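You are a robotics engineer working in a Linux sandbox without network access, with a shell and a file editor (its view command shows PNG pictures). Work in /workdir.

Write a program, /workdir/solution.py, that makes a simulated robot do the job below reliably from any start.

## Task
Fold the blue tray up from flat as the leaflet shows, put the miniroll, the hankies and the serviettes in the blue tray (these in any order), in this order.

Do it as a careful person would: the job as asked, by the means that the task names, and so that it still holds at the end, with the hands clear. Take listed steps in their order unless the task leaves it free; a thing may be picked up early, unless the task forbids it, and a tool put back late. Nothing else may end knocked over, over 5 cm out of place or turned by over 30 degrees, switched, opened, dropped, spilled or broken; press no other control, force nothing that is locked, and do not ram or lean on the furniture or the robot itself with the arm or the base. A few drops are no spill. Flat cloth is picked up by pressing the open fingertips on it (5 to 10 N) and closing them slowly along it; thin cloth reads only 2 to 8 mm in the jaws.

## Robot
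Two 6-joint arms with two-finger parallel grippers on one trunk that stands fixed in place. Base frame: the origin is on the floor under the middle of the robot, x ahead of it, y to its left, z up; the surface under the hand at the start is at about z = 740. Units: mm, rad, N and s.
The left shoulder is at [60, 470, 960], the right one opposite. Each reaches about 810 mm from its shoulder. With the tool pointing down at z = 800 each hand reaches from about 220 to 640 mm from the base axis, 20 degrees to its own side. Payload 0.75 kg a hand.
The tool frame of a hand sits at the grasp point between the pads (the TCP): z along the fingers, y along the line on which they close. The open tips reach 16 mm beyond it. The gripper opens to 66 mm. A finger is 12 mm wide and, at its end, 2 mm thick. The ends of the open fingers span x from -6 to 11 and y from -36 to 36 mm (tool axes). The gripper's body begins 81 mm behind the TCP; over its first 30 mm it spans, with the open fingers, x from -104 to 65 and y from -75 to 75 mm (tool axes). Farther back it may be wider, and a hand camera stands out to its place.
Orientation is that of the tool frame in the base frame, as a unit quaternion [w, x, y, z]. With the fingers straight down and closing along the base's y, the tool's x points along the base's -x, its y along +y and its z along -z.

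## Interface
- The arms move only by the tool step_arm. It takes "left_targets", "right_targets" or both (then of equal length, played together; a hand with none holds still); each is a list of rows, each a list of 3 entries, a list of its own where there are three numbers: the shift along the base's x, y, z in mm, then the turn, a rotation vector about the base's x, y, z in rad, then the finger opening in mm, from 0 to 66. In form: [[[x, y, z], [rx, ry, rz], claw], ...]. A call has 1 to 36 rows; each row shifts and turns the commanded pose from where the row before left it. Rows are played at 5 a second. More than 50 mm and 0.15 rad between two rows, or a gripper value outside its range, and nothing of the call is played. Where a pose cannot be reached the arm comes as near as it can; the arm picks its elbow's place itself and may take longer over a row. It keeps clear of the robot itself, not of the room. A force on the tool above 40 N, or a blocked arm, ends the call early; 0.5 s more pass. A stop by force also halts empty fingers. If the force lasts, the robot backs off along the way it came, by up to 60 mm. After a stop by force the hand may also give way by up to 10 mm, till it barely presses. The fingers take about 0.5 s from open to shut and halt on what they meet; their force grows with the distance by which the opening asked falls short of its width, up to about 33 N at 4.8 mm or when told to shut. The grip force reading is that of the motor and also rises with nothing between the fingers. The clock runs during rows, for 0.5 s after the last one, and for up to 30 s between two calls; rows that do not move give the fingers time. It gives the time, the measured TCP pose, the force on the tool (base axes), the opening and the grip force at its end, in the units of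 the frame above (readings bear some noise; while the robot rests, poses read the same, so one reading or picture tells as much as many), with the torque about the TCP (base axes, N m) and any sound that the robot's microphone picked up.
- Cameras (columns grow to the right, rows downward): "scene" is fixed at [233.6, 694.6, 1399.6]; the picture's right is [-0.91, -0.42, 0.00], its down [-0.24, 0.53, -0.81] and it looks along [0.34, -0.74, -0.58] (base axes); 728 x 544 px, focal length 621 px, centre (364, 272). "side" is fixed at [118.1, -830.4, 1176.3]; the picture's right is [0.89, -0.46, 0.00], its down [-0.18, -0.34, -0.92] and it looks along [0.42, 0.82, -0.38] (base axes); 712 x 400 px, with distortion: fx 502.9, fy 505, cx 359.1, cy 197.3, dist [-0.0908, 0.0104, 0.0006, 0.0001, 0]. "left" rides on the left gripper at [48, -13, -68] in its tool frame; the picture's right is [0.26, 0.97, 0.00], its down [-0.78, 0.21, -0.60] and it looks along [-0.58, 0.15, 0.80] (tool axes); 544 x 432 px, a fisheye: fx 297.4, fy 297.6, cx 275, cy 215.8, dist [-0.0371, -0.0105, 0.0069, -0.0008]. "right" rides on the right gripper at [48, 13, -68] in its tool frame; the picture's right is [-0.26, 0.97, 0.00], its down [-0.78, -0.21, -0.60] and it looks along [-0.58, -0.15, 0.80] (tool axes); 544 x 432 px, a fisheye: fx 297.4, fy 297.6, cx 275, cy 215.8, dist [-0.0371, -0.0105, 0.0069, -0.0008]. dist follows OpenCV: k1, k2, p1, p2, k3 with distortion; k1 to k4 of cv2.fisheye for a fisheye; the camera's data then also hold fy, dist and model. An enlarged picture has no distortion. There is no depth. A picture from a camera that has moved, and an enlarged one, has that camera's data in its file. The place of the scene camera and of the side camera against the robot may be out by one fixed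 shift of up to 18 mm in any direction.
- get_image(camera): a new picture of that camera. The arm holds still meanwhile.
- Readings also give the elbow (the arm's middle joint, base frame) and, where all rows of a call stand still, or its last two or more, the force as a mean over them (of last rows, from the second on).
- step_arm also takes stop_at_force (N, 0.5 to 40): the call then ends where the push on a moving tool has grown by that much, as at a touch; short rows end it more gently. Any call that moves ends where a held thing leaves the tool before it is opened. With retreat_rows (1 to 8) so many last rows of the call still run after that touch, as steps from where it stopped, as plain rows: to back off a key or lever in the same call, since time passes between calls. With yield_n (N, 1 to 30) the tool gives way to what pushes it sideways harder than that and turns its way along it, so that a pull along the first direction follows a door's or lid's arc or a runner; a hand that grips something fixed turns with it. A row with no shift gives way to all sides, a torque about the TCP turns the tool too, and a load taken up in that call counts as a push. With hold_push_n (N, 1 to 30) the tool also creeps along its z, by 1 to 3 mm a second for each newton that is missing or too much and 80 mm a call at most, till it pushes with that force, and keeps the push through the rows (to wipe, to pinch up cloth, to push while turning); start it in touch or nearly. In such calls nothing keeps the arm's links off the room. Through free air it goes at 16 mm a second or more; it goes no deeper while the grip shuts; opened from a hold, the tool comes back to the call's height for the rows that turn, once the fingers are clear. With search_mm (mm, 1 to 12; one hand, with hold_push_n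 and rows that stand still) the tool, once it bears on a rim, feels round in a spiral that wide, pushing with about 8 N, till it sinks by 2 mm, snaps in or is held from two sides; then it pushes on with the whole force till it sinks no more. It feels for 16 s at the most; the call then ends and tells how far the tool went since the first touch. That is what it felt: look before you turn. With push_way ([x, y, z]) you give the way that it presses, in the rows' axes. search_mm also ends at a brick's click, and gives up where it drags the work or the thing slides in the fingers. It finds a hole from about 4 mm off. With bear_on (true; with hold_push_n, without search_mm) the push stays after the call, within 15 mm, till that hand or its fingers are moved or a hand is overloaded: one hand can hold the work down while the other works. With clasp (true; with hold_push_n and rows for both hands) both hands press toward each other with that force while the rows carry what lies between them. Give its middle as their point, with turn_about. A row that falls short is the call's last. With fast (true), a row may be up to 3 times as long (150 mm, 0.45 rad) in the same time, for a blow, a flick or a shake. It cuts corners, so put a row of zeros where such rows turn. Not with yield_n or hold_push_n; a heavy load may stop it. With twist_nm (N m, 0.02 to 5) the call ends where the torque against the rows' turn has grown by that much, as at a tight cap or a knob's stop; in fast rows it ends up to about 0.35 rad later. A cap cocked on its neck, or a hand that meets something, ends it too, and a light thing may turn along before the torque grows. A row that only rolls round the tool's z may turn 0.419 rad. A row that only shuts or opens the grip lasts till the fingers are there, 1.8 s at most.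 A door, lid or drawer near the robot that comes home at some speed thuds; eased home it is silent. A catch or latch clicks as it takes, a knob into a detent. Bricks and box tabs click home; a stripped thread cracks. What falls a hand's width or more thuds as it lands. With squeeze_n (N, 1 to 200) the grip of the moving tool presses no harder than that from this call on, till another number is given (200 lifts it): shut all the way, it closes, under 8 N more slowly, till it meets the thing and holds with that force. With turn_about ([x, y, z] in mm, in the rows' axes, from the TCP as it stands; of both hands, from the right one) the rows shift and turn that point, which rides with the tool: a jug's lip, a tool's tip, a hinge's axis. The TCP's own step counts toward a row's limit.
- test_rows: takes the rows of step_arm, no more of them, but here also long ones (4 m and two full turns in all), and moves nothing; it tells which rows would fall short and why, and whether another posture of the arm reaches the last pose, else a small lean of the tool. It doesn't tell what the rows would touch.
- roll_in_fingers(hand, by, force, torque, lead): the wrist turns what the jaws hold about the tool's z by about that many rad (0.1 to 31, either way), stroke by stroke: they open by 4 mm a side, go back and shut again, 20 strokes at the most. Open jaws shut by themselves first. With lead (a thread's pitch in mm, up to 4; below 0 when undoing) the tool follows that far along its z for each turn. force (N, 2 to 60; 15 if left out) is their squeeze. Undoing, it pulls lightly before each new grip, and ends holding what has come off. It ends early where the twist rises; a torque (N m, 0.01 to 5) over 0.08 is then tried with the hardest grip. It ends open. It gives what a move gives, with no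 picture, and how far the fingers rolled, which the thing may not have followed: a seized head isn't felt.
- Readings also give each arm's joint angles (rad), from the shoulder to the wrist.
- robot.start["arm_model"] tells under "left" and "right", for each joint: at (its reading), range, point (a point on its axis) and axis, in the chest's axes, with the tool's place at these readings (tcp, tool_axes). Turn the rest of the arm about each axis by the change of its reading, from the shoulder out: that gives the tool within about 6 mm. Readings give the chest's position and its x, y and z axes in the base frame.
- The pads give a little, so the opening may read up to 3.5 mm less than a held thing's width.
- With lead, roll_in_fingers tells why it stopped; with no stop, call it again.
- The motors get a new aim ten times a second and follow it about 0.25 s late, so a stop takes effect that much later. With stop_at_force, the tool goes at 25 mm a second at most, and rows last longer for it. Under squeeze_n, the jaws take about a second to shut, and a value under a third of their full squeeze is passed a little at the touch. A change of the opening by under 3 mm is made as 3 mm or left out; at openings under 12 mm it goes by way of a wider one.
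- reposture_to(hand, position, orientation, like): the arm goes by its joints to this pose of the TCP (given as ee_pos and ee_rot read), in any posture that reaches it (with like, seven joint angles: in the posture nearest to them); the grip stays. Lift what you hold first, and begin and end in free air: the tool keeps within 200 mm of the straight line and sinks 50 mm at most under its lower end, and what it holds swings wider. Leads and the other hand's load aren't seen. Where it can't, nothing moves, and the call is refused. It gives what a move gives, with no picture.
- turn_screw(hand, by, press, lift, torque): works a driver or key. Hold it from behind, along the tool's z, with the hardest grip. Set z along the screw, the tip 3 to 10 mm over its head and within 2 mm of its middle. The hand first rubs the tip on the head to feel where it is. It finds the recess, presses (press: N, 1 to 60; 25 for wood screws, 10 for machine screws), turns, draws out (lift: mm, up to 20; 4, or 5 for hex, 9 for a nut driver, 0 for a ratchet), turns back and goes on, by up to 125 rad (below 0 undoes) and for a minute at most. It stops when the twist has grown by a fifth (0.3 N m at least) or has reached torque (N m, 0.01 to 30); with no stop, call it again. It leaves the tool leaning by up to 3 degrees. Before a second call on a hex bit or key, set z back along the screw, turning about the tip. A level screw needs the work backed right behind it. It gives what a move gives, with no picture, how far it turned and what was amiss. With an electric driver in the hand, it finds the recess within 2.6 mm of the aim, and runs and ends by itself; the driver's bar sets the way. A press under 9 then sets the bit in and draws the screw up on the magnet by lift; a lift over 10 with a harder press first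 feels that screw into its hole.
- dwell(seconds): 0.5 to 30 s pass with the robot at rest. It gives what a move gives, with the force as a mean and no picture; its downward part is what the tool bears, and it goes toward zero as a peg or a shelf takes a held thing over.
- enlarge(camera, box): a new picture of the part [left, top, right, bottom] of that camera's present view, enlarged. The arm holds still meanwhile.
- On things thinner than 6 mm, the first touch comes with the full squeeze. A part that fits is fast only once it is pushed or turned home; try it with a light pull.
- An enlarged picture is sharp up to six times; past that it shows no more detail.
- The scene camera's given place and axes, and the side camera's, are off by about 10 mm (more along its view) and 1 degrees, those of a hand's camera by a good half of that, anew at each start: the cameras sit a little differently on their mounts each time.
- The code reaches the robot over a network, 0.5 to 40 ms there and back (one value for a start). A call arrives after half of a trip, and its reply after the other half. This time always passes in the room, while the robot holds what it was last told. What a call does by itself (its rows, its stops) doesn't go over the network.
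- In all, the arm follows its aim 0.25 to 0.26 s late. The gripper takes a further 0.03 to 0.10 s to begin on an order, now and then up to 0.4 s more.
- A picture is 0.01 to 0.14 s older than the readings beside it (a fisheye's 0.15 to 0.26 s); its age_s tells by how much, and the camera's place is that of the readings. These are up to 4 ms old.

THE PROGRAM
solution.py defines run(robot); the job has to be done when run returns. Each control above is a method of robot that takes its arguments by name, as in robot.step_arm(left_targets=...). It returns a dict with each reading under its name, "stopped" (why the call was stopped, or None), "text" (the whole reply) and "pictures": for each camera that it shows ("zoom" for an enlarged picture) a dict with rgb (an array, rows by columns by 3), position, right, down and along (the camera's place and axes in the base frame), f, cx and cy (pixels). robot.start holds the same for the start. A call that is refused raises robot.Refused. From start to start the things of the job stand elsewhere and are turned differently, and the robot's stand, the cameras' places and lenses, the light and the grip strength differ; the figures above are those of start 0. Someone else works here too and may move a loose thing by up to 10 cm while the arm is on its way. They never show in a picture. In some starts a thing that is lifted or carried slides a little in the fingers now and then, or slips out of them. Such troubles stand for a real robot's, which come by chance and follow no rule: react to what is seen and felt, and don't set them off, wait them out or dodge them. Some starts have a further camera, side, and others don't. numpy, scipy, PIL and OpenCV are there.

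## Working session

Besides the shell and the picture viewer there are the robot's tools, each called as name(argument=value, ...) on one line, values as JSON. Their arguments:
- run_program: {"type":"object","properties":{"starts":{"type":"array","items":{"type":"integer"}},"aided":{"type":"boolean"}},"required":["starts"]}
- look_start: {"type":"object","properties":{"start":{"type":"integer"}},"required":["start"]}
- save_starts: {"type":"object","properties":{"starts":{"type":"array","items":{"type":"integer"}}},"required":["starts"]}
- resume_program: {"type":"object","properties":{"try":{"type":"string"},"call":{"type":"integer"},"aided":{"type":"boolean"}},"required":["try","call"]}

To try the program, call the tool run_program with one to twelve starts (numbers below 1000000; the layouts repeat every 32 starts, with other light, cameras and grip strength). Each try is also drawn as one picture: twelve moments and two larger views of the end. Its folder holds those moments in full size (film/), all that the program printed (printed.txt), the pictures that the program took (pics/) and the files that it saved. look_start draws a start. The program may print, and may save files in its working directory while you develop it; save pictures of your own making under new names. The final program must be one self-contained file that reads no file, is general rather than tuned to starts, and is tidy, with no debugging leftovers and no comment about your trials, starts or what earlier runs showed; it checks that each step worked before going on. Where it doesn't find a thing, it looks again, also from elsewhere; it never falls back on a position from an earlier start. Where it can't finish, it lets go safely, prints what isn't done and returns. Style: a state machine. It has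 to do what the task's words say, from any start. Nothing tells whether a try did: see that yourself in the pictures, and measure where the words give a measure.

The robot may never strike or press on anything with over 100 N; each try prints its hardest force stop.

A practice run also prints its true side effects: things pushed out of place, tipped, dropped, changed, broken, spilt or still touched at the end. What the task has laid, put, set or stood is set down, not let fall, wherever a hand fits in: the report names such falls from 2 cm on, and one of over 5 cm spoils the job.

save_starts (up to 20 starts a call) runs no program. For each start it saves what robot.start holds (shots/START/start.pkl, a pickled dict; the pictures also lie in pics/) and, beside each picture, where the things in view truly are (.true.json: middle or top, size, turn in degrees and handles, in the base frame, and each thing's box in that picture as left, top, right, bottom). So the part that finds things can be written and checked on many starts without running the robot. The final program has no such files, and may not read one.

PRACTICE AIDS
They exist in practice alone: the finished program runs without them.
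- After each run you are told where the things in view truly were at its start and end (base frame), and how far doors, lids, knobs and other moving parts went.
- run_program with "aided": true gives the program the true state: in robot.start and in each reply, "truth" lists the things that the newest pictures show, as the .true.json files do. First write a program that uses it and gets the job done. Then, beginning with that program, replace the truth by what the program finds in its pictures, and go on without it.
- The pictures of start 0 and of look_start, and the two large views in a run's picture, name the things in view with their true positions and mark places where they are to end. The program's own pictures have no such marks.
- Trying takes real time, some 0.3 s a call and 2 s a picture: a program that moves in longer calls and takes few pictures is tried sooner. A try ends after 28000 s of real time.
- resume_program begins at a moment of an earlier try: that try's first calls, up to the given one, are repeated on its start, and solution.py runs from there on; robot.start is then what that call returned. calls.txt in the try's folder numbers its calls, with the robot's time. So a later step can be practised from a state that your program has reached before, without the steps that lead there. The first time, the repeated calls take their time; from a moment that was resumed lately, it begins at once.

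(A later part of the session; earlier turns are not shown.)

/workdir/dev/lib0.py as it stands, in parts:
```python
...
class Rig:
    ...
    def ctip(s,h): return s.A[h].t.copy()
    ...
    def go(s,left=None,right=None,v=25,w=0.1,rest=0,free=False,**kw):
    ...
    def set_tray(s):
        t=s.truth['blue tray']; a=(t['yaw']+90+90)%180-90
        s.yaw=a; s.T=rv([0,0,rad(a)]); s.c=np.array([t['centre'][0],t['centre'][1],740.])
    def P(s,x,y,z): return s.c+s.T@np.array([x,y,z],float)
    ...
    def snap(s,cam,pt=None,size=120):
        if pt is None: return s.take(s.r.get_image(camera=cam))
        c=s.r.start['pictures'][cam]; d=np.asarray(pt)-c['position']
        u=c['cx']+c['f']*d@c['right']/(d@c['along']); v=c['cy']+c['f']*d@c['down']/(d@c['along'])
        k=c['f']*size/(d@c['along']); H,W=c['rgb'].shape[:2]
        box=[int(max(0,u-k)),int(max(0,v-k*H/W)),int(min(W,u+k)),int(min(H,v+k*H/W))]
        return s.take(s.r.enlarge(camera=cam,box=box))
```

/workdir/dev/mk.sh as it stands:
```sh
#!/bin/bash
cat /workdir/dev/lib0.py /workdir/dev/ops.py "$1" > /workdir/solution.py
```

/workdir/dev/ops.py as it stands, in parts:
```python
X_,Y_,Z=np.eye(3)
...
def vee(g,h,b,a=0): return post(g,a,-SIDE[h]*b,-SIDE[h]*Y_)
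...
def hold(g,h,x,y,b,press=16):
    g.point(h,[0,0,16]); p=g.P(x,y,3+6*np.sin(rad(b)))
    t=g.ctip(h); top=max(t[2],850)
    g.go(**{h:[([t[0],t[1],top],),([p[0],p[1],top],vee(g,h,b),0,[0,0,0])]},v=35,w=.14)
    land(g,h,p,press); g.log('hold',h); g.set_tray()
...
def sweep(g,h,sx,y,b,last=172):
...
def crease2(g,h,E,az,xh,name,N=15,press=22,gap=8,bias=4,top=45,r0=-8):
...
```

run_program(starts=[0,32,64,96], aided=true)

```text
start 0: the program ran to its end; ended at 169 s after 139 calls; force stops 1, the hardest at 40 N; side effects: smp tray is still touched; smp tray back is still touched; picture: runs/027_start0/film.png
truly, at the start (base frame, mm): blue tray middle [428.0, -38.0, 741.0], turned -92.0 degrees; miniroll middle [532.0, 359.0, 789.0], turned -37.0 degrees; blue tray inside top [432.0, -38.0, 743.0], turned -92.0 degrees; hankies middle [681.0, -271.0, 753.0], turned 89.0 degrees; serviettes middle [589.0, -413.0, 758.0], turned 93.0 degrees; blue tray left front ear middle [338.0, 101.0, 741.0], turned to 0.0 degrees (shut 90.0, open 0.0); blue tray right wall top middle [421.0, -212.0, 741.0], turned to 0.0 degrees (shut 90.0, open 0.0); blue tray right front ear middle [326.0, -168.0, 741.0], turned to 0.0 degrees (shut 90.0, open 0.0); blue tray right outer wall middle [422.0, -177.0, 741.0], turned to 0.0 degrees (shut 90.0, open 0.0); blue tray left wall top middle [436.0, 137.0, 741.0], turned to 0.0 degrees (shut 90.0, open 0.0); blue tray right inner wall middle [419.0, -247.0, 741.0], turned to 0.0 degrees (shut 90.0, open 0.0); blue tray left outer wall middle [434.0, 102.0, 741.0], turned to 0.0 degrees (shut 90.0, open 0.0); blue tray left inner wall middle [437.0, 171.0, 741.0], turned to 0.0 degrees (shut 90.0, open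 0.0); blue tray front wall middle [330.0, -33.0, 741.0], turned to 0.0 degrees (shut 90.0, open 0.0); blue tray right back ear middle [519.0, -176.0, 741.0], turned to 0.0 degrees (shut 90.0, open 0.0); blue tray left back ear middle [531.0, 93.0, 741.0], turned to 0.0 degrees (shut 90.0, open 0.0)
truly, at the end (base frame, mm): blue tray middle [400.0, -25.0, 905.0], turned -90.0 degrees; miniroll middle [532.0, 359.0, 789.0], turned -37.0 degrees; blue tray inside top [404.0, -25.0, 904.0], turned -90.0 degrees; hankies middle [681.0, -271.0, 753.0], turned 89.0 degrees; serviettes middle [589.0, -413.0, 758.0], turned 93.0 degrees; blue tray right back ear middle [477.0, -161.0, 848.0], turned to 0.2 degrees (shut 90.0, open 0.0); blue tray left inner wall middle [401.0, 184.0, 904.0], turned to 0.1 degrees (shut 90.0, open 0.0); blue tray back wall middle [478.0, -26.0, 846.0], turned to 13.2 degrees (shut 90.0, open 0.0); blue tray left wall top middle [401.0, 149.0, 904.0], turned to 0.2 degrees (shut 90.0, open 0.0); blue tray right outer wall middle [401.0, -165.0, 907.0], turned to 0.5 degrees (shut 90.0, open 0.0); blue tray left outer wall middle [400.0, 115.0, 904.0], turned to 0.8 degrees (shut 90.0, open 0.0); blue tray right wall top middle [401.0, -200.0, 907.0], turned to 0.0 degrees (shut 90.0, open 0.0); blue tray left front ear middle [336.0, 110.0, 975.0], turned to 0.1 degrees (shut 90.0, open 0.0); blue tray right inner wall middle [401.0, -235.0, 908.0], turned to -0.1 degrees (shut 90.0, open 0.0); blue tray left back ear middle [476.0, 109.0, 846.0], turned to 1.3 degrees (shut 90.0, open 0.0); blue tray right front ear middle [336.0, -160.0, 977.0], turned to -0.2 degrees (shut 90.0, open 0.0)
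truly, parts that move: blue tray left front ear turns from 90 (shut) to 0 (open) degrees: 0 at the start, 0 to 0.4 on the way, 0.1 at the end; blue tray right wall top turns from 90 (shut) to 0 (open) degrees: 0 at the start, -0.1 to 0.2 on the way, 0 at the end; blue tray right front ear turns from 90 (shut) to 0 (open) degrees: 0 at the start, -0.2 to 0 on the way, -0.2 at the end; blue tray right outer wall turns from 90 (shut) to 0 (open) degrees: 0 at the start, -0.1 to 0.8 on the way, 0.5 at the end; blue tray left wall top turns from 90 (shut) to 0 (open) degrees: 0 at the start, 0 to 0.3 on the way, 0.2 at the end; blue tray right inner wall turns from 90 (shut) to 0 (open) degrees: 0 at the start, -0.1 to 0 on the way, -0.1 at the end; blue tray left outer wall turns from 90 (shut) to 0 (open) degrees: 0 at the start, 0 to 1.3 on the way, 0.8 at the end; blue tray left inner wall turns from 90 (shut) to 0 (open) degrees: 0 at the start, 0 to 0.2 on the way, 0.1 at the end
ne
front wall a0=9.5 z-1.0 slide 12.0/10 7.2/7 3.2/7 1.5/8 press 0.3 F-9,29 | r-1.7 dA0.3 q0.78>-0.99 x1.1 F-12,29 | w64.8 w64.2 [10 w65.7 F0,2 a10.9] [20 w44.6 F-7,3 a10.6] -> 9.1 t=51 [447. -30.] 2.0
   !! right hand out of reach, approached as far as the arm can: row 4 (row 4: joint 2 at its end (1 is at the shoulder); short by 2.0 mm and 0.07 rad)
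front wall a0=9.1 z-1.1 slide 12.0/12 -1.6/3 press 0.1 F-4,25 | r-2.0 dA-0.1 q0.65>-0.30 x0.4 F-7,24 | w64.2 w63.9 [10 w63.5 F-14,24 a21.9] [20 w62.9 F-16,25 a31.8] [30 w58.6 F-18,29 a40.5] [45 w58.3 F-15,28 a48.0] -> 19.1 t=75 [455. -33.] 2.0
drag0 t=83 l tip[ -0.6 139.4   2.1] err[-0.6 -0.6  1.6] F[ 0.4 -0.4 17.1] w0 r tip[   0.1 -139.7    2.7] err[0.1 0.3 2.2] F[-7.4 -5.2 15.8] w0  fw=19.1 | [455.0, -33.0, 741.0] -88.0 t0
drag1 t=86 l tip[-56.2 138.    2.9] err[9.3 7.6 2.4] F[ 8.5 -4.1  3.1] w0 r tip[ -72.  -150.7    3.2] err[ 3.3 -1.3  2.7] F[ 7.8  3.9 -1.3] w0  fw=19.1 | [405.0, -39.0, 741.0] -89.0 t0
drag2 t=88 l tip[-58.3 136.3   3. ] err[16.5 13.6  2.5] F[ 8.2 -2.4  4.1] w0 r tip[ -74.7 -150.9    3.1] err[ 3.8 -2.7  2.6] F[ 7.7  3.  -0.1] w0  fw=19.1 | [403.0, -40.0, 741.0] -89.0 t0
drag2 t=89 l tip[-75.7 123.9   3. ] err[6.2 7.1 2.5] F[ 2.3 -1.5  0.2] w0 r tip[ -76.  -149.     3.4] err[ 3.  -2.2  2.9] F[-3.  -2.1  0. ] w0  fw=19.1 | [402.0, -40.0, 741.0] -88.0 t0
drag2 t=90 l tip[-75.3 122.9   2.4] err[-3.6 -0.4  1.9] F[-8.9  6.5 12.4] w0 r tip[ -76.5 -145.9    4.6] err[1.8 1.4 4.1] F[-4.8 -2.5  0.6] w0  fw=19.1 | [402.0, -41.0, 741.0] -88.0 t0
dragged t=93  fw=19.1 | [402.0, -40.0, 742.0] -88.0 t0
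   !! right hand out of reach, approached as far as the arm can: row 6 (row 6: the arm is stretched; short by 6.0 mm and 0.017 rad)
back wall a0=0.0 z13.4 slide 12.0/2 -2.6/-4 press 3.6 F-7,7 | r1.6 dA0.2 q0.16>-0.55 x7.5 F-12,9 | w53.3 w44.3 [10 w44.0 F-11,9 a0.1] -> 0.2 t=118 [396. -40.] 1.0
back wall a0=0.2 z-0.1 slide 12.0/6 4.0/-2 1.2/-4 press 0.1 F-12,14 | r-1.7 dA-0.1 q0.30>-0.61 x1.3 F-13,14 | w65.4 w62.9 [10 w60.1 F-6,14 a10.4] [20 w60.1 F-10,17 a20.2] [30 w43.7 F-4,15 a4.6] -> 4.9 t=143 [380. -37.] -1.0
   !! right hand out of reach, approached as far as the arm can: row 2 (row 2: joint 6 at its end (1 is at the shoulder); short by 3.0 mm and 0.07 rad)
back wall a0=4.9 z-0.4 slide 12.0/9 4.8/-1 0.1/-2 press -0.0 F-15,10 | r-1.4 dA0.1 q0.35>-0.71 x0.9 F-12,15 | w65.4 w64.2 [10 w59.5 F-2,17 a15.9] [20 w59.5 F-6,20 a25.5] [30 w59.5 F-2,24 a35.9] [45 w59.5 F-4,20 a37.0] -> 13.2 t=169 [400. -25.] 0.0

start 32: the program ran to its end; ended at 103 s after 76 calls; force stops 0; side effects: none; picture: runs/027_start32/film.png
truly, at the start (base frame, mm): blue tray middle [428.0, -38.0, 741.0], turned -93.0 degrees; miniroll middle [532.0, 359.0, 789.0], turned -37.0 degrees; blue tray inside top [432.0, -38.0, 743.0], turned -93.0 degrees; hankies middle [681.0, -272.0, 753.0], turned 89.0 degrees; serviettes middle [589.0, -413.0, 758.0], turned 93.0 degrees; blue tray left front ear middle [338.0, 101.0, 741.0], turned to 0.0 degrees (shut 90.0, open 0.0); blue tray right front ear middle [326.0, -168.0, 741.0], turned to 0.0 degrees (shut 90.0, open 0.0); blue tray right wall top middle [421.0, -212.0, 741.0], turned to 0.0 degrees (shut 90.0, open 0.0); blue tray right outer wall middle [422.0, -178.0, 741.0], turned to 0.0 degrees (shut 90.0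, open 0.0); blue tray right inner wall middle [419.0, -247.0, 741.0], turned to 0.0 degrees (shut 90.0, open 0.0); blue tray left outer wall middle [434.0, 102.0, 741.0], turned to 0.0 degrees (shut 90.0, open 0.0); blue tray left wall top middle [436.0, 137.0, 741.0], turned to 0.0 degrees (shut 90.0, open 0.0); blue tray left inner wall middle [438.0, 171.0, 741.0], turned to 0.0 degrees (shut 90.0, open 0.0); blue tray front wall middle [330.0, -33.0, 741.0], turned to 0.0 degrees (shut 90.0, open 0.0); blue tray right back ear middle [519.0, -177.0, 741.0], turned to 0.0 degrees (shut 90.0, open 0.0); blue tray left back ear middle [531.0, 93.0, 741.0], turned to 0.0 degrees (shut 90.0, open 0.0)
truly, at the end (base frame, mm): blue tray middle [366.0, -32.0, 741.0], turned -97.0 degrees; miniroll middle [532.0, 359.0, 789.0], turned -37.0 degrees; blue tray inside top [370.0, -33.0, 743.0], turned -97.0 degrees; hankies middle [681.0, -272.0, 753.0], turned 89.0 degrees; serviettes middle [589.0, -413.0, 758.0], turned 93.0 degrees; blue tray back wall middle [462.0, -43.0, 751.0], turned to 16.5 degrees (shut 90.0, open 0.0); blue tray right back ear middle [445.0, -177.0, 750.0], turned to 0.3 degrees (shut 90.0, open 0.0); blue tray right outer wall middle [350.0, -171.0, 742.0], turned to 0.1 degrees (shut 90.0, open 0.0); blue tray left inner wall middle [389.0, 175.0, 742.0], turned to -0.0 degrees (shut 90.0, open 0.0); blue tray right wall top middle [346.0, -206.0, 742.0], turned to 0.2 degrees (shut 90.0, open 0.0); blue tray left wall top middle [386.0, 141.0, 742.0], turned to 0.3 degrees (shut 90.0, open 0.0); blue tray left back ear middle [476.0, 91.0, 750.0], turned to 0.3 degrees (shut 90.0, open 0.0); blue tray left outer wall middle [382.0, 107.0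, 742.0], turned to 0.1 degrees (shut 90.0, open 0.0); blue tray right inner wall middle [342.0, -240.0, 742.0], turned to -0.1 degrees (shut 90.0, open 0.0); blue tray left front ear middle [286.0, 112.0, 750.0], turned to 0.1 degrees (shut 90.0, open 0.0); blue tray front wall middle [270.0, -21.0, 751.0], turned to 16.9 degrees (shut 90.0, open 0.0)
truly, parts that move: blue tray left front ear turns from 90 (shut) to 0 (open) degrees: 0 at the start, 0 to 0.1 on the way, 0.1 at the end; blue tray right front ear turns from 90 (shut) to 0 (open) degrees: 0 at the start, -0.2 to 0 on the way, -0.2 at the end; blue tray right wall top turns from 90 (shut) to 0 (open) degrees: 0 at the start, -0.1 to 0.4 on the way, 0.2 at the end; blue tray right outer wall turns from 90 (shut) to 0 (open) degrees: 0 at the start, 0 to 0.5 on the way, 0.1 at the end; blue tray right inner wall turns from 90 (shut) to 0 (open) degrees: 0 at the start, -0.1 to 0 on the way, -0.1 at the end; blue tray left outer wall turns from 90 (shut) to 0 (open) degrees: 0 at the start, 0 to 0.3 on the way, 0.1 at the end; blue tray left wall top turns from 90 (shut) to 0 (open) degrees: 0 at the start, 0 to 0.4 on the way, 0.3 at the end; blue tray left inner wall turns from 90 (shut) to 0 (open) degrees: 0 at the start, 0 to 0 on the way, -0 at the end
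front wall a0=0.0 z-0.9 slide 12.0/12 6.9/11 5.3/9 3.6/14 -3.3/5 press 2.7 F-5,26 | r-2.0 dA-0.3 q0.76>-0.68 x3.0 F-10,26 | w65.3 w64.9 [10 w63.8 F-16,28 a11.7] [20 w63.4 F-15,29 a21.1] [30 w62.7 F-17,30 a30.9] [45 w60.1 F-7,31 a43.1] -> 17.0 t=33 [447. -50.] -4.0
drag0 t=41 l tip[ -0.7 141.1   2.3] err[-0.7  1.1  1.8] F[ 2.6 -0.9 16.6] w0 r tip[  -1.9 -141.5    2.7] err[-1.9 -1.5  2.2] F[-6.1 -4.5 19.7] w0  fw=17.0 | [447.0, -50.0, 741.0] -94.0 t0
drag1 t=44 l tip[-63.5 150.    2.7] err[8.5 9.7 2.2] F[ 7.5 -3.1  2.9] w0 r tip[ -49.7 -138.     3.3] err[2.7 1.  2.8] F[6.2 3.3 0.9] w0  fw=17.0 | [400.0, -40.0, 741.0] -91.0 t0
drag2 t=45 l tip[-65.3 148.3   2.7] err[15.2 17.6  2.2] F[-1.   6.9  5.8] w0 r tip[ -52.3 -139.3    3.2] err[2.9 0.7 2.7] F[ 6.7  4.2 -0.1] w0  fw=17.0 | [397.0, -41.0, 741.0] -91.0 t0
drag2 t=46 l tip[-70.9 139.3   2.9] err[16.3 16.6  2.4] F[-1.7  8.   9.2] w0 r tip[ -52.4 -140.2    3.3] err[ 3.  -0.5  2.8] F[4.4 2.7 1. ] w0  fw=17.0 | [397.0, -42.0, 741.0] -91.0 t0
dragged t=49  fw=17.0 | [397.0, -42.0, 742.0] -91.0 t0
   !! right hand out of reach, approached as far as the arm can: row 2 (row 2: joint 6 at its end (1 is at the shoulder); short by 3.0 mm and 0.07 rad)
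back wall a0=0.1 z-0.2 slide 12.0/6 4.6/-3 0.1/-2 press -0.2 F-3,11 | r-2.0 dA-0.1 q0.32>-0.11 x0.3 F-15,11 | w64.7 w61.6 [10 w60.5 F-11,13 a10.4] [20 w60.5 F-10,15 a20.3] [30 w59.0 F-5,19 a30.7] [45 w59.0 F-4,17 a32.3] -> 10.7 t=78 [384. -38.] -3.0
   !! right hand out of reach, approached as far as the arm can: row 3 (row 3: joint 2 at its end (1 is at the shoulder); short by 5.0 mm and 0.105 rad)
   !! right hand out of reach, approached as far as the arm can: row 1 (row 1: joint 6 at its end (1 is at the shoulder); short by 3.0 mm and 0.052 rad)
back wall a0=10.7 z4.2 slide 12.0/-2 2.0/-4 0.5/-4 press 8.4 F-2,3 | r-0.5 dA-0.4 q-0.01>-0.21 x10.1 F-9,4 | w58.7 w58.7 [10 w58.7 F-9,5 a20.3] [20 w58.7 F-7,5 a30.4] [30 w57.2 F-5,5 a41.0] [45 w57.0 F-4,7 a41.4] -> 16.5 t=103 [366. -32.] -7.0

start 64: the program ran to its end; ended at 146 s after 115 calls; force stops 0; side effects: none; picture: runs/027_start64/film.png
truly, at the start (base frame, mm): blue tray middle [428.0, -38.0, 741.0], turned -93.0 degrees; miniroll middle [532.0, 359.0, 789.0], turned -37.0 degrees; blue tray inside top [432.0, -38.0, 743.0], turned -93.0 degrees; hankies middle [681.0, -272.0, 753.0], turned 89.0 degrees; serviettes middle [589.0, -413.0, 758.0], turned 93.0 degrees; blue tray left front ear middle [338.0, 101.0, 741.0], turned to 0.0 degrees (shut 90.0, open 0.0); blue tray left outer wall middle [434.0, 102.0, 741.0], turned to 0.0 degrees (shut 90.0, open 0.0); blue tray left wall top middle [436.0, 137.0, 741.0], turned to 0.0 degrees (shut 90.0, open 0.0); blue tray front wall middle [330.0, -33.0, 741.0], turned to 0.0 degrees (shut 90.0, open 0.0); blue tray left inner wall middle [438.0, 171.0, 741.0], turned to 0.0 degrees (shut 90.0, open 0.0); blue tray right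 front ear middle [326.0, -168.0, 741.0], turned to 0.0 degrees (shut 90.0, open 0.0); blue tray right outer wall middle [422.0, -178.0, 741.0], turned to 0.0 degrees (shut 90.0, open 0.0); blue tray right wall top middle [421.0, -212.0, 741.0], turned to 0.0 degrees (shut 90.0, open 0.0); blue tray left back ear middle [531.0, 93.0, 741.0], turned to 0.0 degrees (shut 90.0, open 0.0); blue tray right inner wall middle [419.0, -247.0, 741.0], turned to 0.0 degrees (shut 90.0, open 0.0); blue tray back wall middle [526.0, -42.0, 741.0], turned to 0.0 degrees (shut 90.0, open 0.0)
truly, at the end (base frame, mm): blue tray middle [410.0, -142.0, 741.0], turned -97.0 degrees; miniroll middle [532.0, 359.0, 789.0], turned -37.0 degrees; blue tray inside top [414.0, -143.0, 743.0], turned -97.0 degrees; hankies middle [681.0, -272.0, 753.0], turned 89.0 degrees; serviettes middle [589.0, -413.0, 758.0], turned 93.0 degrees; blue tray back wall middle [507.0, -154.0, 747.0], turned to 10.3 degrees (shut 90.0, open 0.0); blue tray right back ear middle [489.0, -288.0, 747.0], turned to 0.7 degrees (shut 90.0, open 0.0); blue tray right outer wall middle [393.0, -281.0, 742.0], turned to 0.2 degrees (shut 90.0, open 0.0); blue tray right wall top middle [388.0, -316.0, 742.0], turned to 0.2 degrees (shut 90.0, open 0.0); blue tray left inner wall middle [436.0, 65.0, 742.0], turned to -0.1 degrees (shut 90.0, open 0.0); blue tray right inner wall middle [384.0, -350.0, 742.0], turned to 0.3 degrees (shut 90.0, open 0.0); blue tray left wall top middle [432.0, 31.0, 742.0], turned to -0.1 degrees (shut 90.0, open 0.0); blue tray left back ear middle [523.0, -20.0, 747.0], turned to 0.5 degrees (shut 90.0, open 0.0); blue tray left outer wall middle [428.0, -3.0, 742.0], turned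 to 0.2 degrees (shut 90.0, open 0.0); blue tray right front ear middle [299.0, -264.0, 750.0], turned to 0.2 degrees (shut 90.0, open 0.0); blue tray front wall middle [314.0, -130.0, 750.0], turned to 16.2 degrees (shut 90.0, open 0.0)
truly, parts that move: blue tray left front ear turns from 90 (shut) to 0 (open) degrees: 0 at the start, 0 to 0.6 on the way, 0.3 at the end; blue tray left outer wall turns from 90 (shut) to 0 (open) degrees: 0 at the start, -3.6 to 1.5 on the way, 0.2 at the end; blue tray left wall top turns from 90 (shut) to 0 (open) degrees: 0 at the start, -1.3 to 0.5 on the way, -0.1 at the end; blue tray front wall turns from 90 (shut) to 0 (open) degrees: 0 at the start, 0 to 51.1 on the way, 16.2 at the end; blue tray left inner wall turns from 90 (shut) to 0 (open) degrees: 0 at the start, -1.1 to 0.5 on the way, -0.1 at the end; blue tray right front ear turns from 90 (shut) to 0 (open) degrees: 0 at the start, 0 to 7.4 on the way, 0.2 at the end; blue tray right outer wall turns from 90 (shut) to 0 (open) degrees: 0 at the start, -0.1 to 5.5 on the way, 0.2 at the end; blue tray right wall top turns from 90 (shut) to 0 (open) degrees: 0 at the start, -0.1 to 1.3 on the way, 0.2 at the end
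front wall a0=0.0 z-0.9 slide 12.0/12 -3.9/2 press 0.3 F-4,21 | r-2.0 dA0.2 q0.59>-0.89 x0.7 F-7,23 | w65.3 w65.3 [10 w65.0 F-13,24 a12.0] [20 w64.5 F-15,26 a21.8] [30 w43.7 F-7,19 a7.0] -> 7.0 t=28 [432. -37.] -2.0
front wall a0=8.6 z-1.2 slide 12.0/7 1.3/4 press 0.2 F-5,24 | r-2.0 dA-0.0 q0.62>-0.27 x0.7 F-6,25 | w65.0 w65.0 [10 w64.5 F-14,25 a20.4] [20 w64.0 F-15,27 a30.4] [30 w59.0 F-13,26 a37.4] [45 w59.0 F-14,28 a51.1] -> 20.5 t=50 [428. -37.] 0.0
drag0 t=58 l tip[ -1.3 140.1  -0.3] err[-1.3  0.1 -0.8] F[-3.3  4.9 11.6] w0 r tip[  -0.6 -139.6    2.9] err[-0.6  0.4  2.4] F[-2.  -2.3 17.4] w0  fw=15.2 row=2.2 | [496.0, -142.0, 759.0] -92.0 t15
drag1 t=60 l tip[-30.6 142.6  -0.1] err[12.4 10.6 -0.6] F[ 9.6 -5.1  0. ] w0 r tip[ -40.4 -147.     3.4] err[2.6 1.  2.9] F[8.5 4.6 2.9] w0  fw=15.2 row=2.2 | [456.0, -148.0, 755.0] -91.0 t12
drag2 t=62 l tip[-54.9 123.2  -0.2] err[ 0.5  1.8 -0.7] F[ 3.7 -4.3 -1.6] w0 r tip[ -42.6 -147.5    3.7] err[3.  1.4 3.2] F[9.4 4.3 4.4] w0  fw=15.2 row=2.2 | [454.0, -148.0, 755.0] -91.0 t12
drag2 t=63 l tip[-46.  129.7  -0.1] err[-2.5 -0.5 -0.6] F[-7.7  6.4  7.8] w0 r tip[ -43.3 -147.5    3.5] err[2.7 1.9 3. ] F[7.8 4.8 2.3] w0  fw=15.2 row=2.2 | [454.0, -149.0, 753.0] -91.0 t10
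dragged t=66  fw=15.4 | [454.0, -148.0, 741.0] -91.0 t0
back wall a0=0.4 z0.1 slide 12.0/6 4.4/-2 0.7/-1 press 0.5 F-6,12 | r-1.7 dA0.4 q0.38>-0.61 x2.5 F-13,15 | w65.5 w64.2 [10 w60.6 F-12,16 a10.0] [20 w43.7 F-6,16 a0.1] -> 0.2 t=92 [ 438. -147.] -3.0
back wall a0=0.2 z0.3 slide 12.0/8 7.5/-4 3.1/-2 0.2/-2 press 0.1 F-15,13 | r-1.7 dA0.5 q0.35>-0.69 x3.0 F-13,14 | w65.5 w64.0 [10 w63.2 F-11,17 a11.4] [20 w54.1 F-7,16 a0.8] [30 w44.2 F-0,16 a0.9] -> 0.9 t=118 [ 424. -146.] -5.0
   !! right hand out of reach, approached as far as the arm can: row 1 (row 1: joint 6 at its end (1 is at the shoulder); short by 2.0 mm and 0.052 rad)
back wall a0=0.9 z0.1 slide 12.0/10 6.2/-1 2.0/-0 0.7/-0 press 0.3 F-13,13 | r-2.0 dA0.1 q0.36>-0.53 x1.6 F-12,13 | w65.3 w63.4 [10 w59.5 F-10,17 a11.2] [20 w59.5 F-9,18 a21.3] [30 w59.5 F-3,21 a31.7] [45 w59.5 F-2,19 a31.8] -> 10.3 t=146 [ 410. -142.] -7.0

start 96: the program ran to its end; ended at 130 s after 99 calls; force stops 0; side effects: none; picture: runs/027_start96/film.png
truly, at the start (base frame, mm): blue tray middle [428.0, -38.0, 741.0], turned -92.0 degrees; miniroll middle [532.0, 359.0, 789.0], turned -37.0 degrees; blue tray inside top [432.0, -38.0, 743.0], turned -92.0 degrees; hankies middle [681.0, -271.0, 753.0], turned 89.0 degrees; serviettes middle [589.0, -413.0, 758.0], turned 93.0 degrees; blue tray left front ear middle [338.0, 101.0, 741.0], turned to 0.0 degrees (shut 90.0, open 0.0); blue tray left outer wall middle [434.0, 102.0, 741.0], turned to 0.0 degrees (shut 90.0, open 0.0); blue tray left wall top middle [436.0, 137.0, 741.0], turned to 0.0 degrees (shut 90.0, open 0.0); blue tray left inner wall middle [437.0, 171.0, 741.0], turned to 0.0 degrees (shut 90.0, open 0.0); blue tray front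 wall middle [330.0, -33.0, 741.0], turned to 0.0 degrees (shut 90.0, open 0.0); blue tray left back ear middle [531.0, 93.0, 741.0], turned to 0.0 degrees (shut 90.0, open 0.0); blue tray right front ear middle [326.0, -168.0, 741.0], turned to 0.0 degrees (shut 90.0, open 0.0); blue tray right wall top middle [421.0, -212.0, 741.0], turned to 0.0 degrees (shut 90.0, open 0.0); blue tray right inner wall middle [419.0, -247.0, 741.0], turned to 0.0 degrees (shut 90.0, open 0.0); blue tray right outer wall middle [422.0, -177.0, 741.0], turned to 0.0 degrees (shut 90.0, open 0.0); blue tray back wall middle [526.0, -42.0, 741.0], turned to 0.0 degrees (shut 90.0, open 0.0)
truly, at the end (base frame, mm): blue tray middle [425.0, -135.0, 741.0], turned -100.0 degrees; miniroll middle [532.0, 359.0, 789.0], turned -37.0 degrees; blue tray inside top [429.0, -136.0, 743.0], turned -100.0 degrees; hankies middle [681.0, -271.0, 753.0], turned 89.0 degrees; serviettes middle [589.0, -413.0, 758.0], turned 93.0 degrees; blue tray back wall middle [520.0, -152.0, 752.0], turned to 19.8 degrees (shut 90.0, open 0.0); blue tray right back ear middle [495.0, -284.0, 752.0], turned to 0.2 degrees (shut 90.0, open 0.0); blue tray right outer wall middle [401.0, -273.0, 742.0], turned to 0.8 degrees (shut 90.0, open 0.0); blue tray right wall top middle [395.0, -308.0, 742.0], turned to 0.3 degrees (shut 90.0, open 0.0); blue tray left inner wall middle [461.0, 71.0, 742.0], turned to 0.1 degrees (shut 90.0, open 0.0); blue tray left wall top middle [455.0, 37.0, 742.0], turned to 0.1 degrees (shut 90.0, open 0.0); blue tray right inner wall middle [389.0, -341.0, 743.0], turned to 0.5 degrees (shut 90.0, open 0.0); blue tray left back ear middle [542.0, -19.0, 752.0], turned to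 0.3 degrees (shut 90.0, open 0.0); blue tray left outer wall middle [449.0, 3.0, 742.0], turned to 0.2 degrees (shut 90.0, open 0.0); blue tray left front ear middle [353.0, 14.0, 748.0], turned to -0.1 degrees (shut 90.0, open 0.0); blue tray front wall middle [329.0, -119.0, 749.0], turned to 13.0 degrees (shut 90.0, open 0.0)
truly, parts that move: blue tray left front ear turns from 90 (shut) to 0 (open) degrees: 0 at the start, -0.1 to 0 on the way, -0.1 at the end; blue tray left outer wall turns from 90 (shut) to 0 (open) degrees: 0 at the start, -5.2 to 0.8 on the way, 0.2 at the end; blue tray left wall top turns from 90 (shut) to 0 (open) degrees: 0 at the start, -2.2 to 0.3 on the way, 0.1 at the end; blue tray left inner wall turns from 90 (shut) to 0 (open) degrees: 0 at the start, -1.8 to 0.2 on the way, 0.1 at the end; blue tray front wall turns from 90 (shut) to 0 (open) degrees: 0 at the start, 0 to 43.3 on the way, 13 at the end; blue tray left back ear turns from 90 (shut) to 0 (open) degrees: 0 at the start, 0 to 0.7 on the way, 0.3 at the end; blue tray right front ear turns from 90 (shut) to 0 (open) degrees: 0 at the start, 0 to 6.2 on the way, 0.5 at the end; blue tray right wall top turns from 90 (shut) to 0 (open) degrees: 0 at the start, 0 to 0.8 on the way, 0.3 at the end
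front wall a0=0.0 z-0.9 slide 12.0/12 3.8/7 -4.4/6 press 0.4 F-3,26 | r-2.0 dA-0.2 q0.65>-0.53 x0.7 F-7,25 | w65.5 w65.3 [10 w64.9 F-14,28 a12.2] [20 w64.3 F-15,30 a22.0] [30 w60.8 F-14,29 a30.5] [45 w59.6 F-14,29 a43.3] -> 15.9 t=31 [430. -40.] -2.0
drag0 t=39 l tip[  0.1 140.   -0.4] err[ 0.1 -0.  -0.9] F[-3.1  1.7  9.6] w0 r tip[  -0.7 -140.8    2.9] err[-0.7 -0.8  2.4] F[-3.5 -2.9 15.4] w0  fw=12.7 row=1.9 | [495.0, -141.0, 755.0] -94.0 t12
drag1 t=41 l tip[-35.9 143.6   0. ] err[13.8 10.2 -0.5] F[ 9.5 -3.5  1.2] w0 r tip[ -37.4 -147.2    4.2] err[ 2.5 -0.7  3.7] F[7.  5.6 3. ] w0  fw=12.6 | [459.0, -145.0, 744.0] -92.0 t2
drag2 t=43 l tip[-47.1 137.8  -0.2] err[16.4 14.7 -0.7] F[ 9.2 -1.   3.5] w0 r tip[ -40.  -147.6    4.1] err[ 2.4 -1.8  3.6] F[7.6 4.  1.3] w0  fw=12.6 | [456.0, -145.0, 742.0] -93.0 t1
drag2 t=44 l tip[-64.7 121.3  -0.2] err[ 1.3  2.6 -0.7] F[-7.4  8.2  6.3] w0 r tip[ -41.6 -144.5    4.4] err[0.8 0.2 3.9] F[-5.1 -6.3  3.8] w0  fw=12.6 | [455.0, -144.0, 742.0] -93.0 t0
drag2 t=45 l tip[-60.9 122.4  -0.2] err[-9.9 -8.3 -0.7] F[-3.4 -0.3  1.7] w0 r tip[ -41.4 -144.5    4.3] err[-0.7  2.2  3.8] F[-4.2 -2.3  5.2] w0  fw=12.6 | [455.0, -144.0, 741.0] -93.0 t0
dragged t=48  fw=12.6 | [455.0, -144.0, 741.0] -93.0 t0
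   !! stopped in row 3 (right hand): the held thing left the tool; the commanded pose is now the measured one
back wall a0=0.0 z0.2 slide 12.0/7 2.7/-1 0.5/-1 press 0.7 F-6,13 | r-1.4 dA0.2 q0.37>-0.72 x1.9 F-12,16 | w65.5 w65.3 [10 w63.9 F-13,17 a10.9] [20 w60.5 F-11,17 a19.8] [30 w45.0 F2,2 a3.9] -> 3.9 t=75 [ 443. -141.] -6.0
   !! right hand out of reach, approached as far as the arm can: row 2 (row 2: joint 6 at its end (1 is at the shoulder); short by 3.0 mm and 0.07 rad)
back wall a0=3.9 z0.2 slide 12.0/6 4.2/-2 -0.6/-2 press -0.0 F-14,13 | r-1.7 dA-0.2 q0.34>-0.63 x2.1 F-13,14 | w65.5 w64.1 [10 w62.8 F-12,17 a15.6] [20 w59.7 F-10,16 a25.2] [30 w59.7 F-5,20 a35.1] [45 w59.7 F-3,20 a36.9] -> 13.0 t=103 [ 434. -139.] -8.0
   !! right hand out of reach, approached as far as the arm can: row 2 (row 2: joint 6 at its end (1 is at the shoulder); short by 3.0 mm and 0.07 rad)
back wall a0=13.0 z0.5 slide 12.0/2 0.5/-4 press 4.4 F-4,9 | r-0.2 dA0.5 q0.18>-0.60 x5.5 F-11,10 | w58.1 w56.4 [10 w54.7 F-11,12 a25.5] [20 w54.7 F-9,12 a35.7] [30 w54.6 F-3,15 a46.3] [45 w54.6 F-3,13 a47.1] -> 19.8 t=130 [ 425. -135.] -10.0
```

```bash
cd /workdir
ls runs/027_start0/film; tail -5 runs/027_start32/calls.txt | cut -c1-200
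```

```text
00_0s.png
01_13s.png
02_30s.png
03_42s.png
04_59s.png
05_70s.png
06_88s.png
07_99s.png
08_118s.png
09_131s.png
10_155s.png
11_169s.png
72 96.0 s step_arm
73 97.2 s step_arm
74 98.5 s step_arm
75 99.8 s step_arm
76 103.1 s step_arm
```

View /workdir/runs/027_start0/film.png

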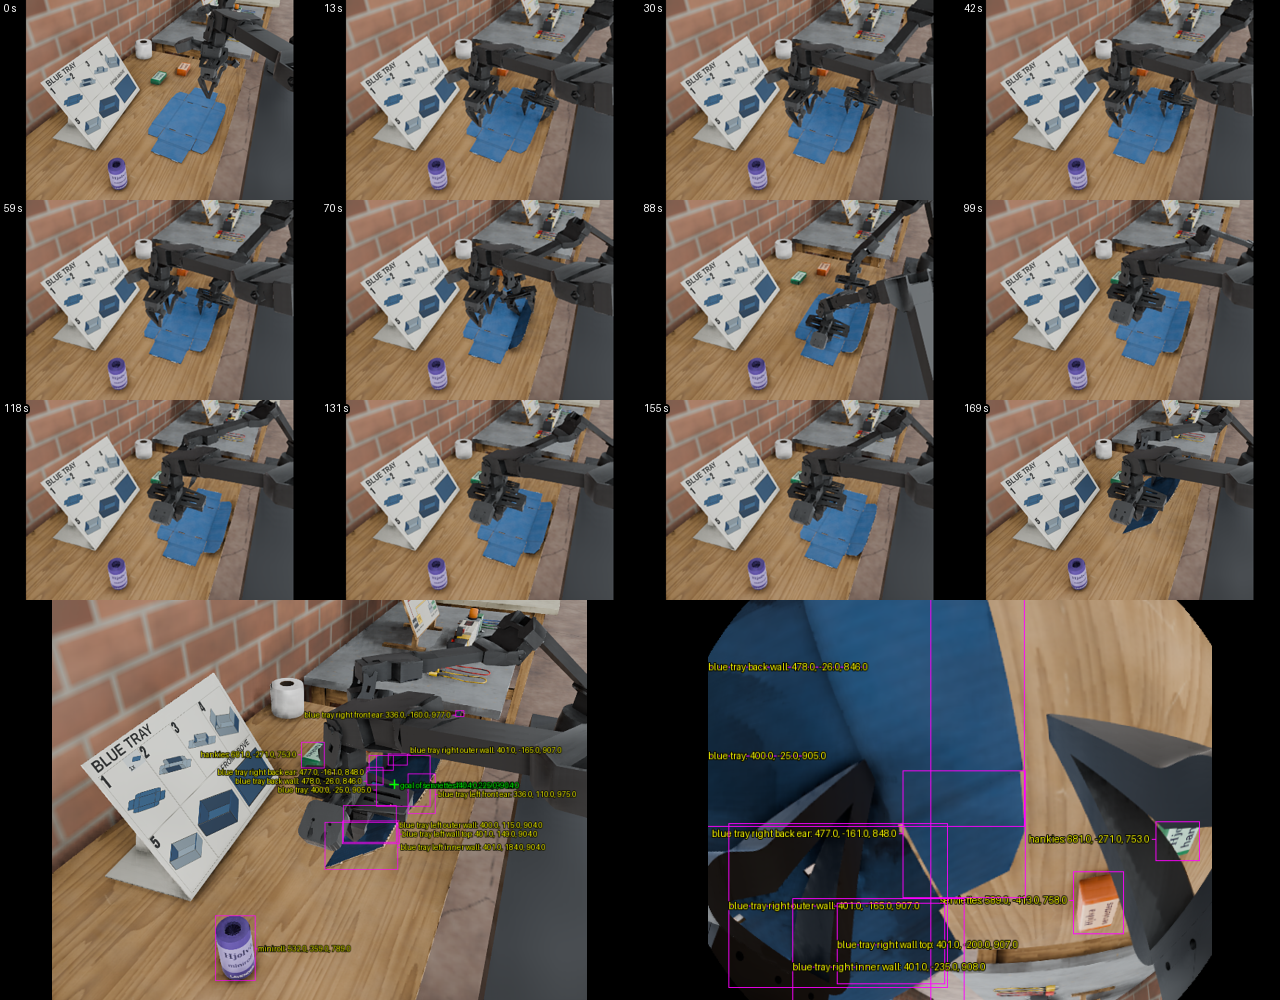

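```bash
cd /workdir && cat > dev/e10.py <<'E'
def run(robot):
    g=Rig(robot); g.set_tray()
    g.go(right=[(g.P(0,-200,150),vee(g,'right',0))],free=True)
    hold(g,'left',25,20,28)
    for i in range(2):
        if crease2(g,'right',(0,-240),90,X_,'right inner wall',N=12,top=40)>12: break
    g.go(right=[(g.P(-100,-150,120),)])
    sweep(g,'right',-1,-60,18)
    g.snap('side',g.P(0,0,0),250)
    g.go(left=[(None,None,None,[0,0,0]),(g.ctip('left')+Z*30,)],right=[(g.P(0,-200,150),)]); g.set_tray()
    hold(g,'left',-28,10,22)
    sweep(g,'right',1,-75,22)
    g.snap('side',g.P(0,0,0),250); g.snap('scene',g.P(0,0,0),250)
E
dev/mk.sh dev/e10.py
```

```text
(no output)
```

resume_program(try="027_start32", call=76, aided=true)

```text
start 32: the program crashed; ended at 176 s after 41 calls; force stops 4, the hardest at 47 N; side effects: none; picture: runs/028_start32/film.png
truly, at the start (base frame, mm): blue tray middle [428.0, -38.0, 741.0], turned -93.0 degrees; miniroll middle [532.0, 359.0, 789.0], turned -37.0 degrees; blue tray inside top [432.0, -38.0, 743.0], turned -93.0 degrees; hankies middle [681.0, -272.0, 753.0], turned 89.0 degrees; serviettes middle [589.0, -413.0, 758.0], turned 93.0 degrees; blue tray left front ear middle [338.0, 101.0, 741.0], turned to 0.0 degrees (shut 90.0, open 0.0); blue tray right front ear middle [326.0, -168.0, 741.0], turned to 0.0 degrees (shut 90.0, open 0.0); blue tray right wall top middle [421.0, -212.0, 741.0], turned to 0.0 degrees (shut 90.0, open 0.0); blue tray right outer wall middle [422.0, -178.0, 741.0], turned to 0.0 degrees (shut 90.0, open 0.0); blue tray right inner wall middle [419.0, -247.0, 741.0], turned to 0.0 degrees (shut 90.0, open 0.0); blue tray left outer wall middle [434.0, 102.0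, 741.0], turned to 0.0 degrees (shut 90.0, open 0.0); blue tray left wall top middle [436.0, 137.0, 741.0], turned to 0.0 degrees (shut 90.0, open 0.0); blue tray left inner wall middle [438.0, 171.0, 741.0], turned to 0.0 degrees (shut 90.0, open 0.0); blue tray front wall middle [330.0, -33.0, 741.0], turned to 0.0 degrees (shut 90.0, open 0.0); blue tray right back ear middle [519.0, -177.0, 741.0], turned to 0.0 degrees (shut 90.0, open 0.0); blue tray left back ear middle [531.0, 93.0, 741.0], turned to 0.0 degrees (shut 90.0, open 0.0)
truly, at the end (base frame, mm): blue tray middle [447.0, 1.0, 742.0], turned -81.0 degrees; miniroll middle [532.0, 359.0, 789.0], turned -37.0 degrees; blue tray inside top [451.0, 1.0, 743.0], turned -81.0 degrees; hankies middle [681.0, -272.0, 753.0], turned 89.0 degrees; serviettes middle [589.0, -413.0, 758.0], turned 93.0 degrees; blue tray front wall middle [351.0, -15.0, 749.0], turned to 14.1 degrees (shut 90.0, open 0.0); blue tray left front ear middle [330.0, 118.0, 749.0], turned to 0.1 degrees (shut 90.0, open 0.0); blue tray back wall middle [542.0, 17.0, 751.0], turned to 16.5 degrees (shut 90.0, open 0.0); blue tray right front ear middle [374.0, -148.0, 749.0], turned to 0.1 degrees (shut 90.0, open 0.0); blue tray left outer wall middle [424.0, 139.0, 742.0], turned to 0.0 degrees (shut 90.0, open 0.0); blue tray right outer wall middle [470.0, -137.0, 742.0], turned to 0.1 degrees (shut 90.0, open 0.0); blue tray left wall top middle [418.0, 173.0, 742.0], turned to 0.3 degrees (shut 90.0, open 0.0); blue tray right wall top middle [475.0, -172.0, 742.0], turned to -1.0 degrees (shut 90.0, open 0.0); blue tray left back ear middle [519.0, 149.0, 750.0], turned to 0.3 degrees (shut 90.0, open 0.0); blue tray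 right back ear middle [563.0, -117.0, 750.0], turned to 0.3 degrees (shut 90.0, open 0.0); blue tray left inner wall middle [412.0, 207.0, 742.0], turned to -0.0 degrees (shut 90.0, open 0.0)
truly, parts that move: blue tray left front ear turns from 90 (shut) to 0 (open) degrees: 0 at the start, 0 to 0.1 on the way, 0.1 at the end; blue tray right front ear turns from 90 (shut) to 0 (open) degrees: 0 at the start, -0.2 to 0.1 on the way, 0.1 at the end; blue tray right wall top turns from 90 (shut) to 0 (open) degrees: 0 at the start, -1.1 to 0.4 on the way, -1 at the end; blue tray right outer wall turns from 90 (shut) to 0 (open) degrees: 0 at the start, -0.2 to 0.5 on the way, 0.1 at the end; blue tray right inner wall turns from 90 (shut) to 0 (open) degrees: 0 at the start, -0.1 to 38.7 on the way, 13.4 at the end; blue tray left outer wall turns from 90 (shut) to 0 (open) degrees: 0 at the start, 0 to 0.3 on the way, 0 at the end; blue tray left wall top turns from 90 (shut) to 0 (open) degrees: 0 at the start, 0 to 0.4 on the way, 0.3 at the end; blue tray left inner wall turns from 90 (shut) to 0 (open) degrees: 0 at the start, 0 to 0 on the way, -0 at the end
4 l tip[27.7 18.4  3.2] err[ 2.7 -1.6  0.4] F[-2.3  0.7 15.6] w0  fw=16.9 bw=16.5 | [366.0, -32.0, 741.0] -97.0 t0
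   !! stopped in row 2 (right hand): the force on the tool passed its limit at 40 N (the readings are from after the stop); the commanded pose is now the measured one
   !! stopped in row 2 (right hand): the force on the tool passed its limit at 40 N (the readings are from after the stop); the commanded pose is now the measured one
   !! stopped in row 1 (right hand): the force on the tool passed its limit at 41 N (the readings are from after the stop); the commanded pose is now the measured one
right inner wall a0=-0.1 z-0.0 slide 12.0/18 11.3/26 10.9/28 10.7/6 10.3/26 press 0.2 F-4,30 | r-1.4 dA-0.4 q1.08>-0.08 x1.1 F-8,18 | w56.1 w55.9 [10 w55.9 F-14,30 a11.2] [20 w55.9 F-13,30 a19.5] [30 w55.9 F-14,32 a29.2] [40 w55.9 F-16,35 a38.7] -> 13.4 t=154 [370. -29.] -6.0
   !! right hand out of reach, approached as far as the arm can: row 3 (row 3: the arm would meet the robot's body; short by 3.0 mm and 0.0 rad)
   !! right hand out of reach, approached as far as the arm can: row 1 (row 1: the arm would meet the robot's body; short by 8.0 mm and 0.017 rad)
sweep45 t=166 r tip[-146.1  -64.6   13.3] err[-45.7  -4.6 -22. ] F[-2.5 -4.3  3. ] w0  fw=16.9 bw=16.5 riw~13.4 | [370.0, -29.0, 742.0] -96.0 t0
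sweep90 t=168 r tip[-116.1  -69.2   13.2] err[-49.6  -9.2 -33.2] F[-2.9 -6.4  0.7] w0  fw=13.5 bw=16.5 riw=13.4 | [380.0, -26.0, 741.0] -93.0 t0
sweep135 t=170 r tip[-87.9 -66.5   0.3] err[-53.2  -6.5 -33. ] F[-3.9 -4.   5.7] w0  fw=4.7 bw=16.5 riw=13.4 | [404.0, -14.0, 742.0] -87.0 t0
   !! stopped in row 5 (right hand): the force on the tool passed its limit at 47 N (the readings are from after the stop); the commanded pose is now the measured one
sweepend t=171 r tip[-87.2 -66.   -0.1] err[0. 0. 0.] F[-1.5 -5.6  9. ] w0  fw=8.6 bw=16.5 riw=13.4 | [407.0, -13.0, 742.0] -87.0 t0
swept t=176  fw=14.1 bw=16.5 riw~13.4 | [447.0, 1.0, 742.0] -81.0 t0
Traceback (most recent call last):
  File "solution.py", line 292, in run
    g.snap('side',g.P(0,0,0),250)
    ~~~~~~^^^^^^^^^^^^^^^^^^^^^^^
  File "solution.py", line 149, in snap
    c=s.r.start['pictures'][cam]; d=np.asarray(pt)-c['position']
      ~~~~~~~~~~~~~~~~~~~~~^^^^^
KeyError: 'side'
```

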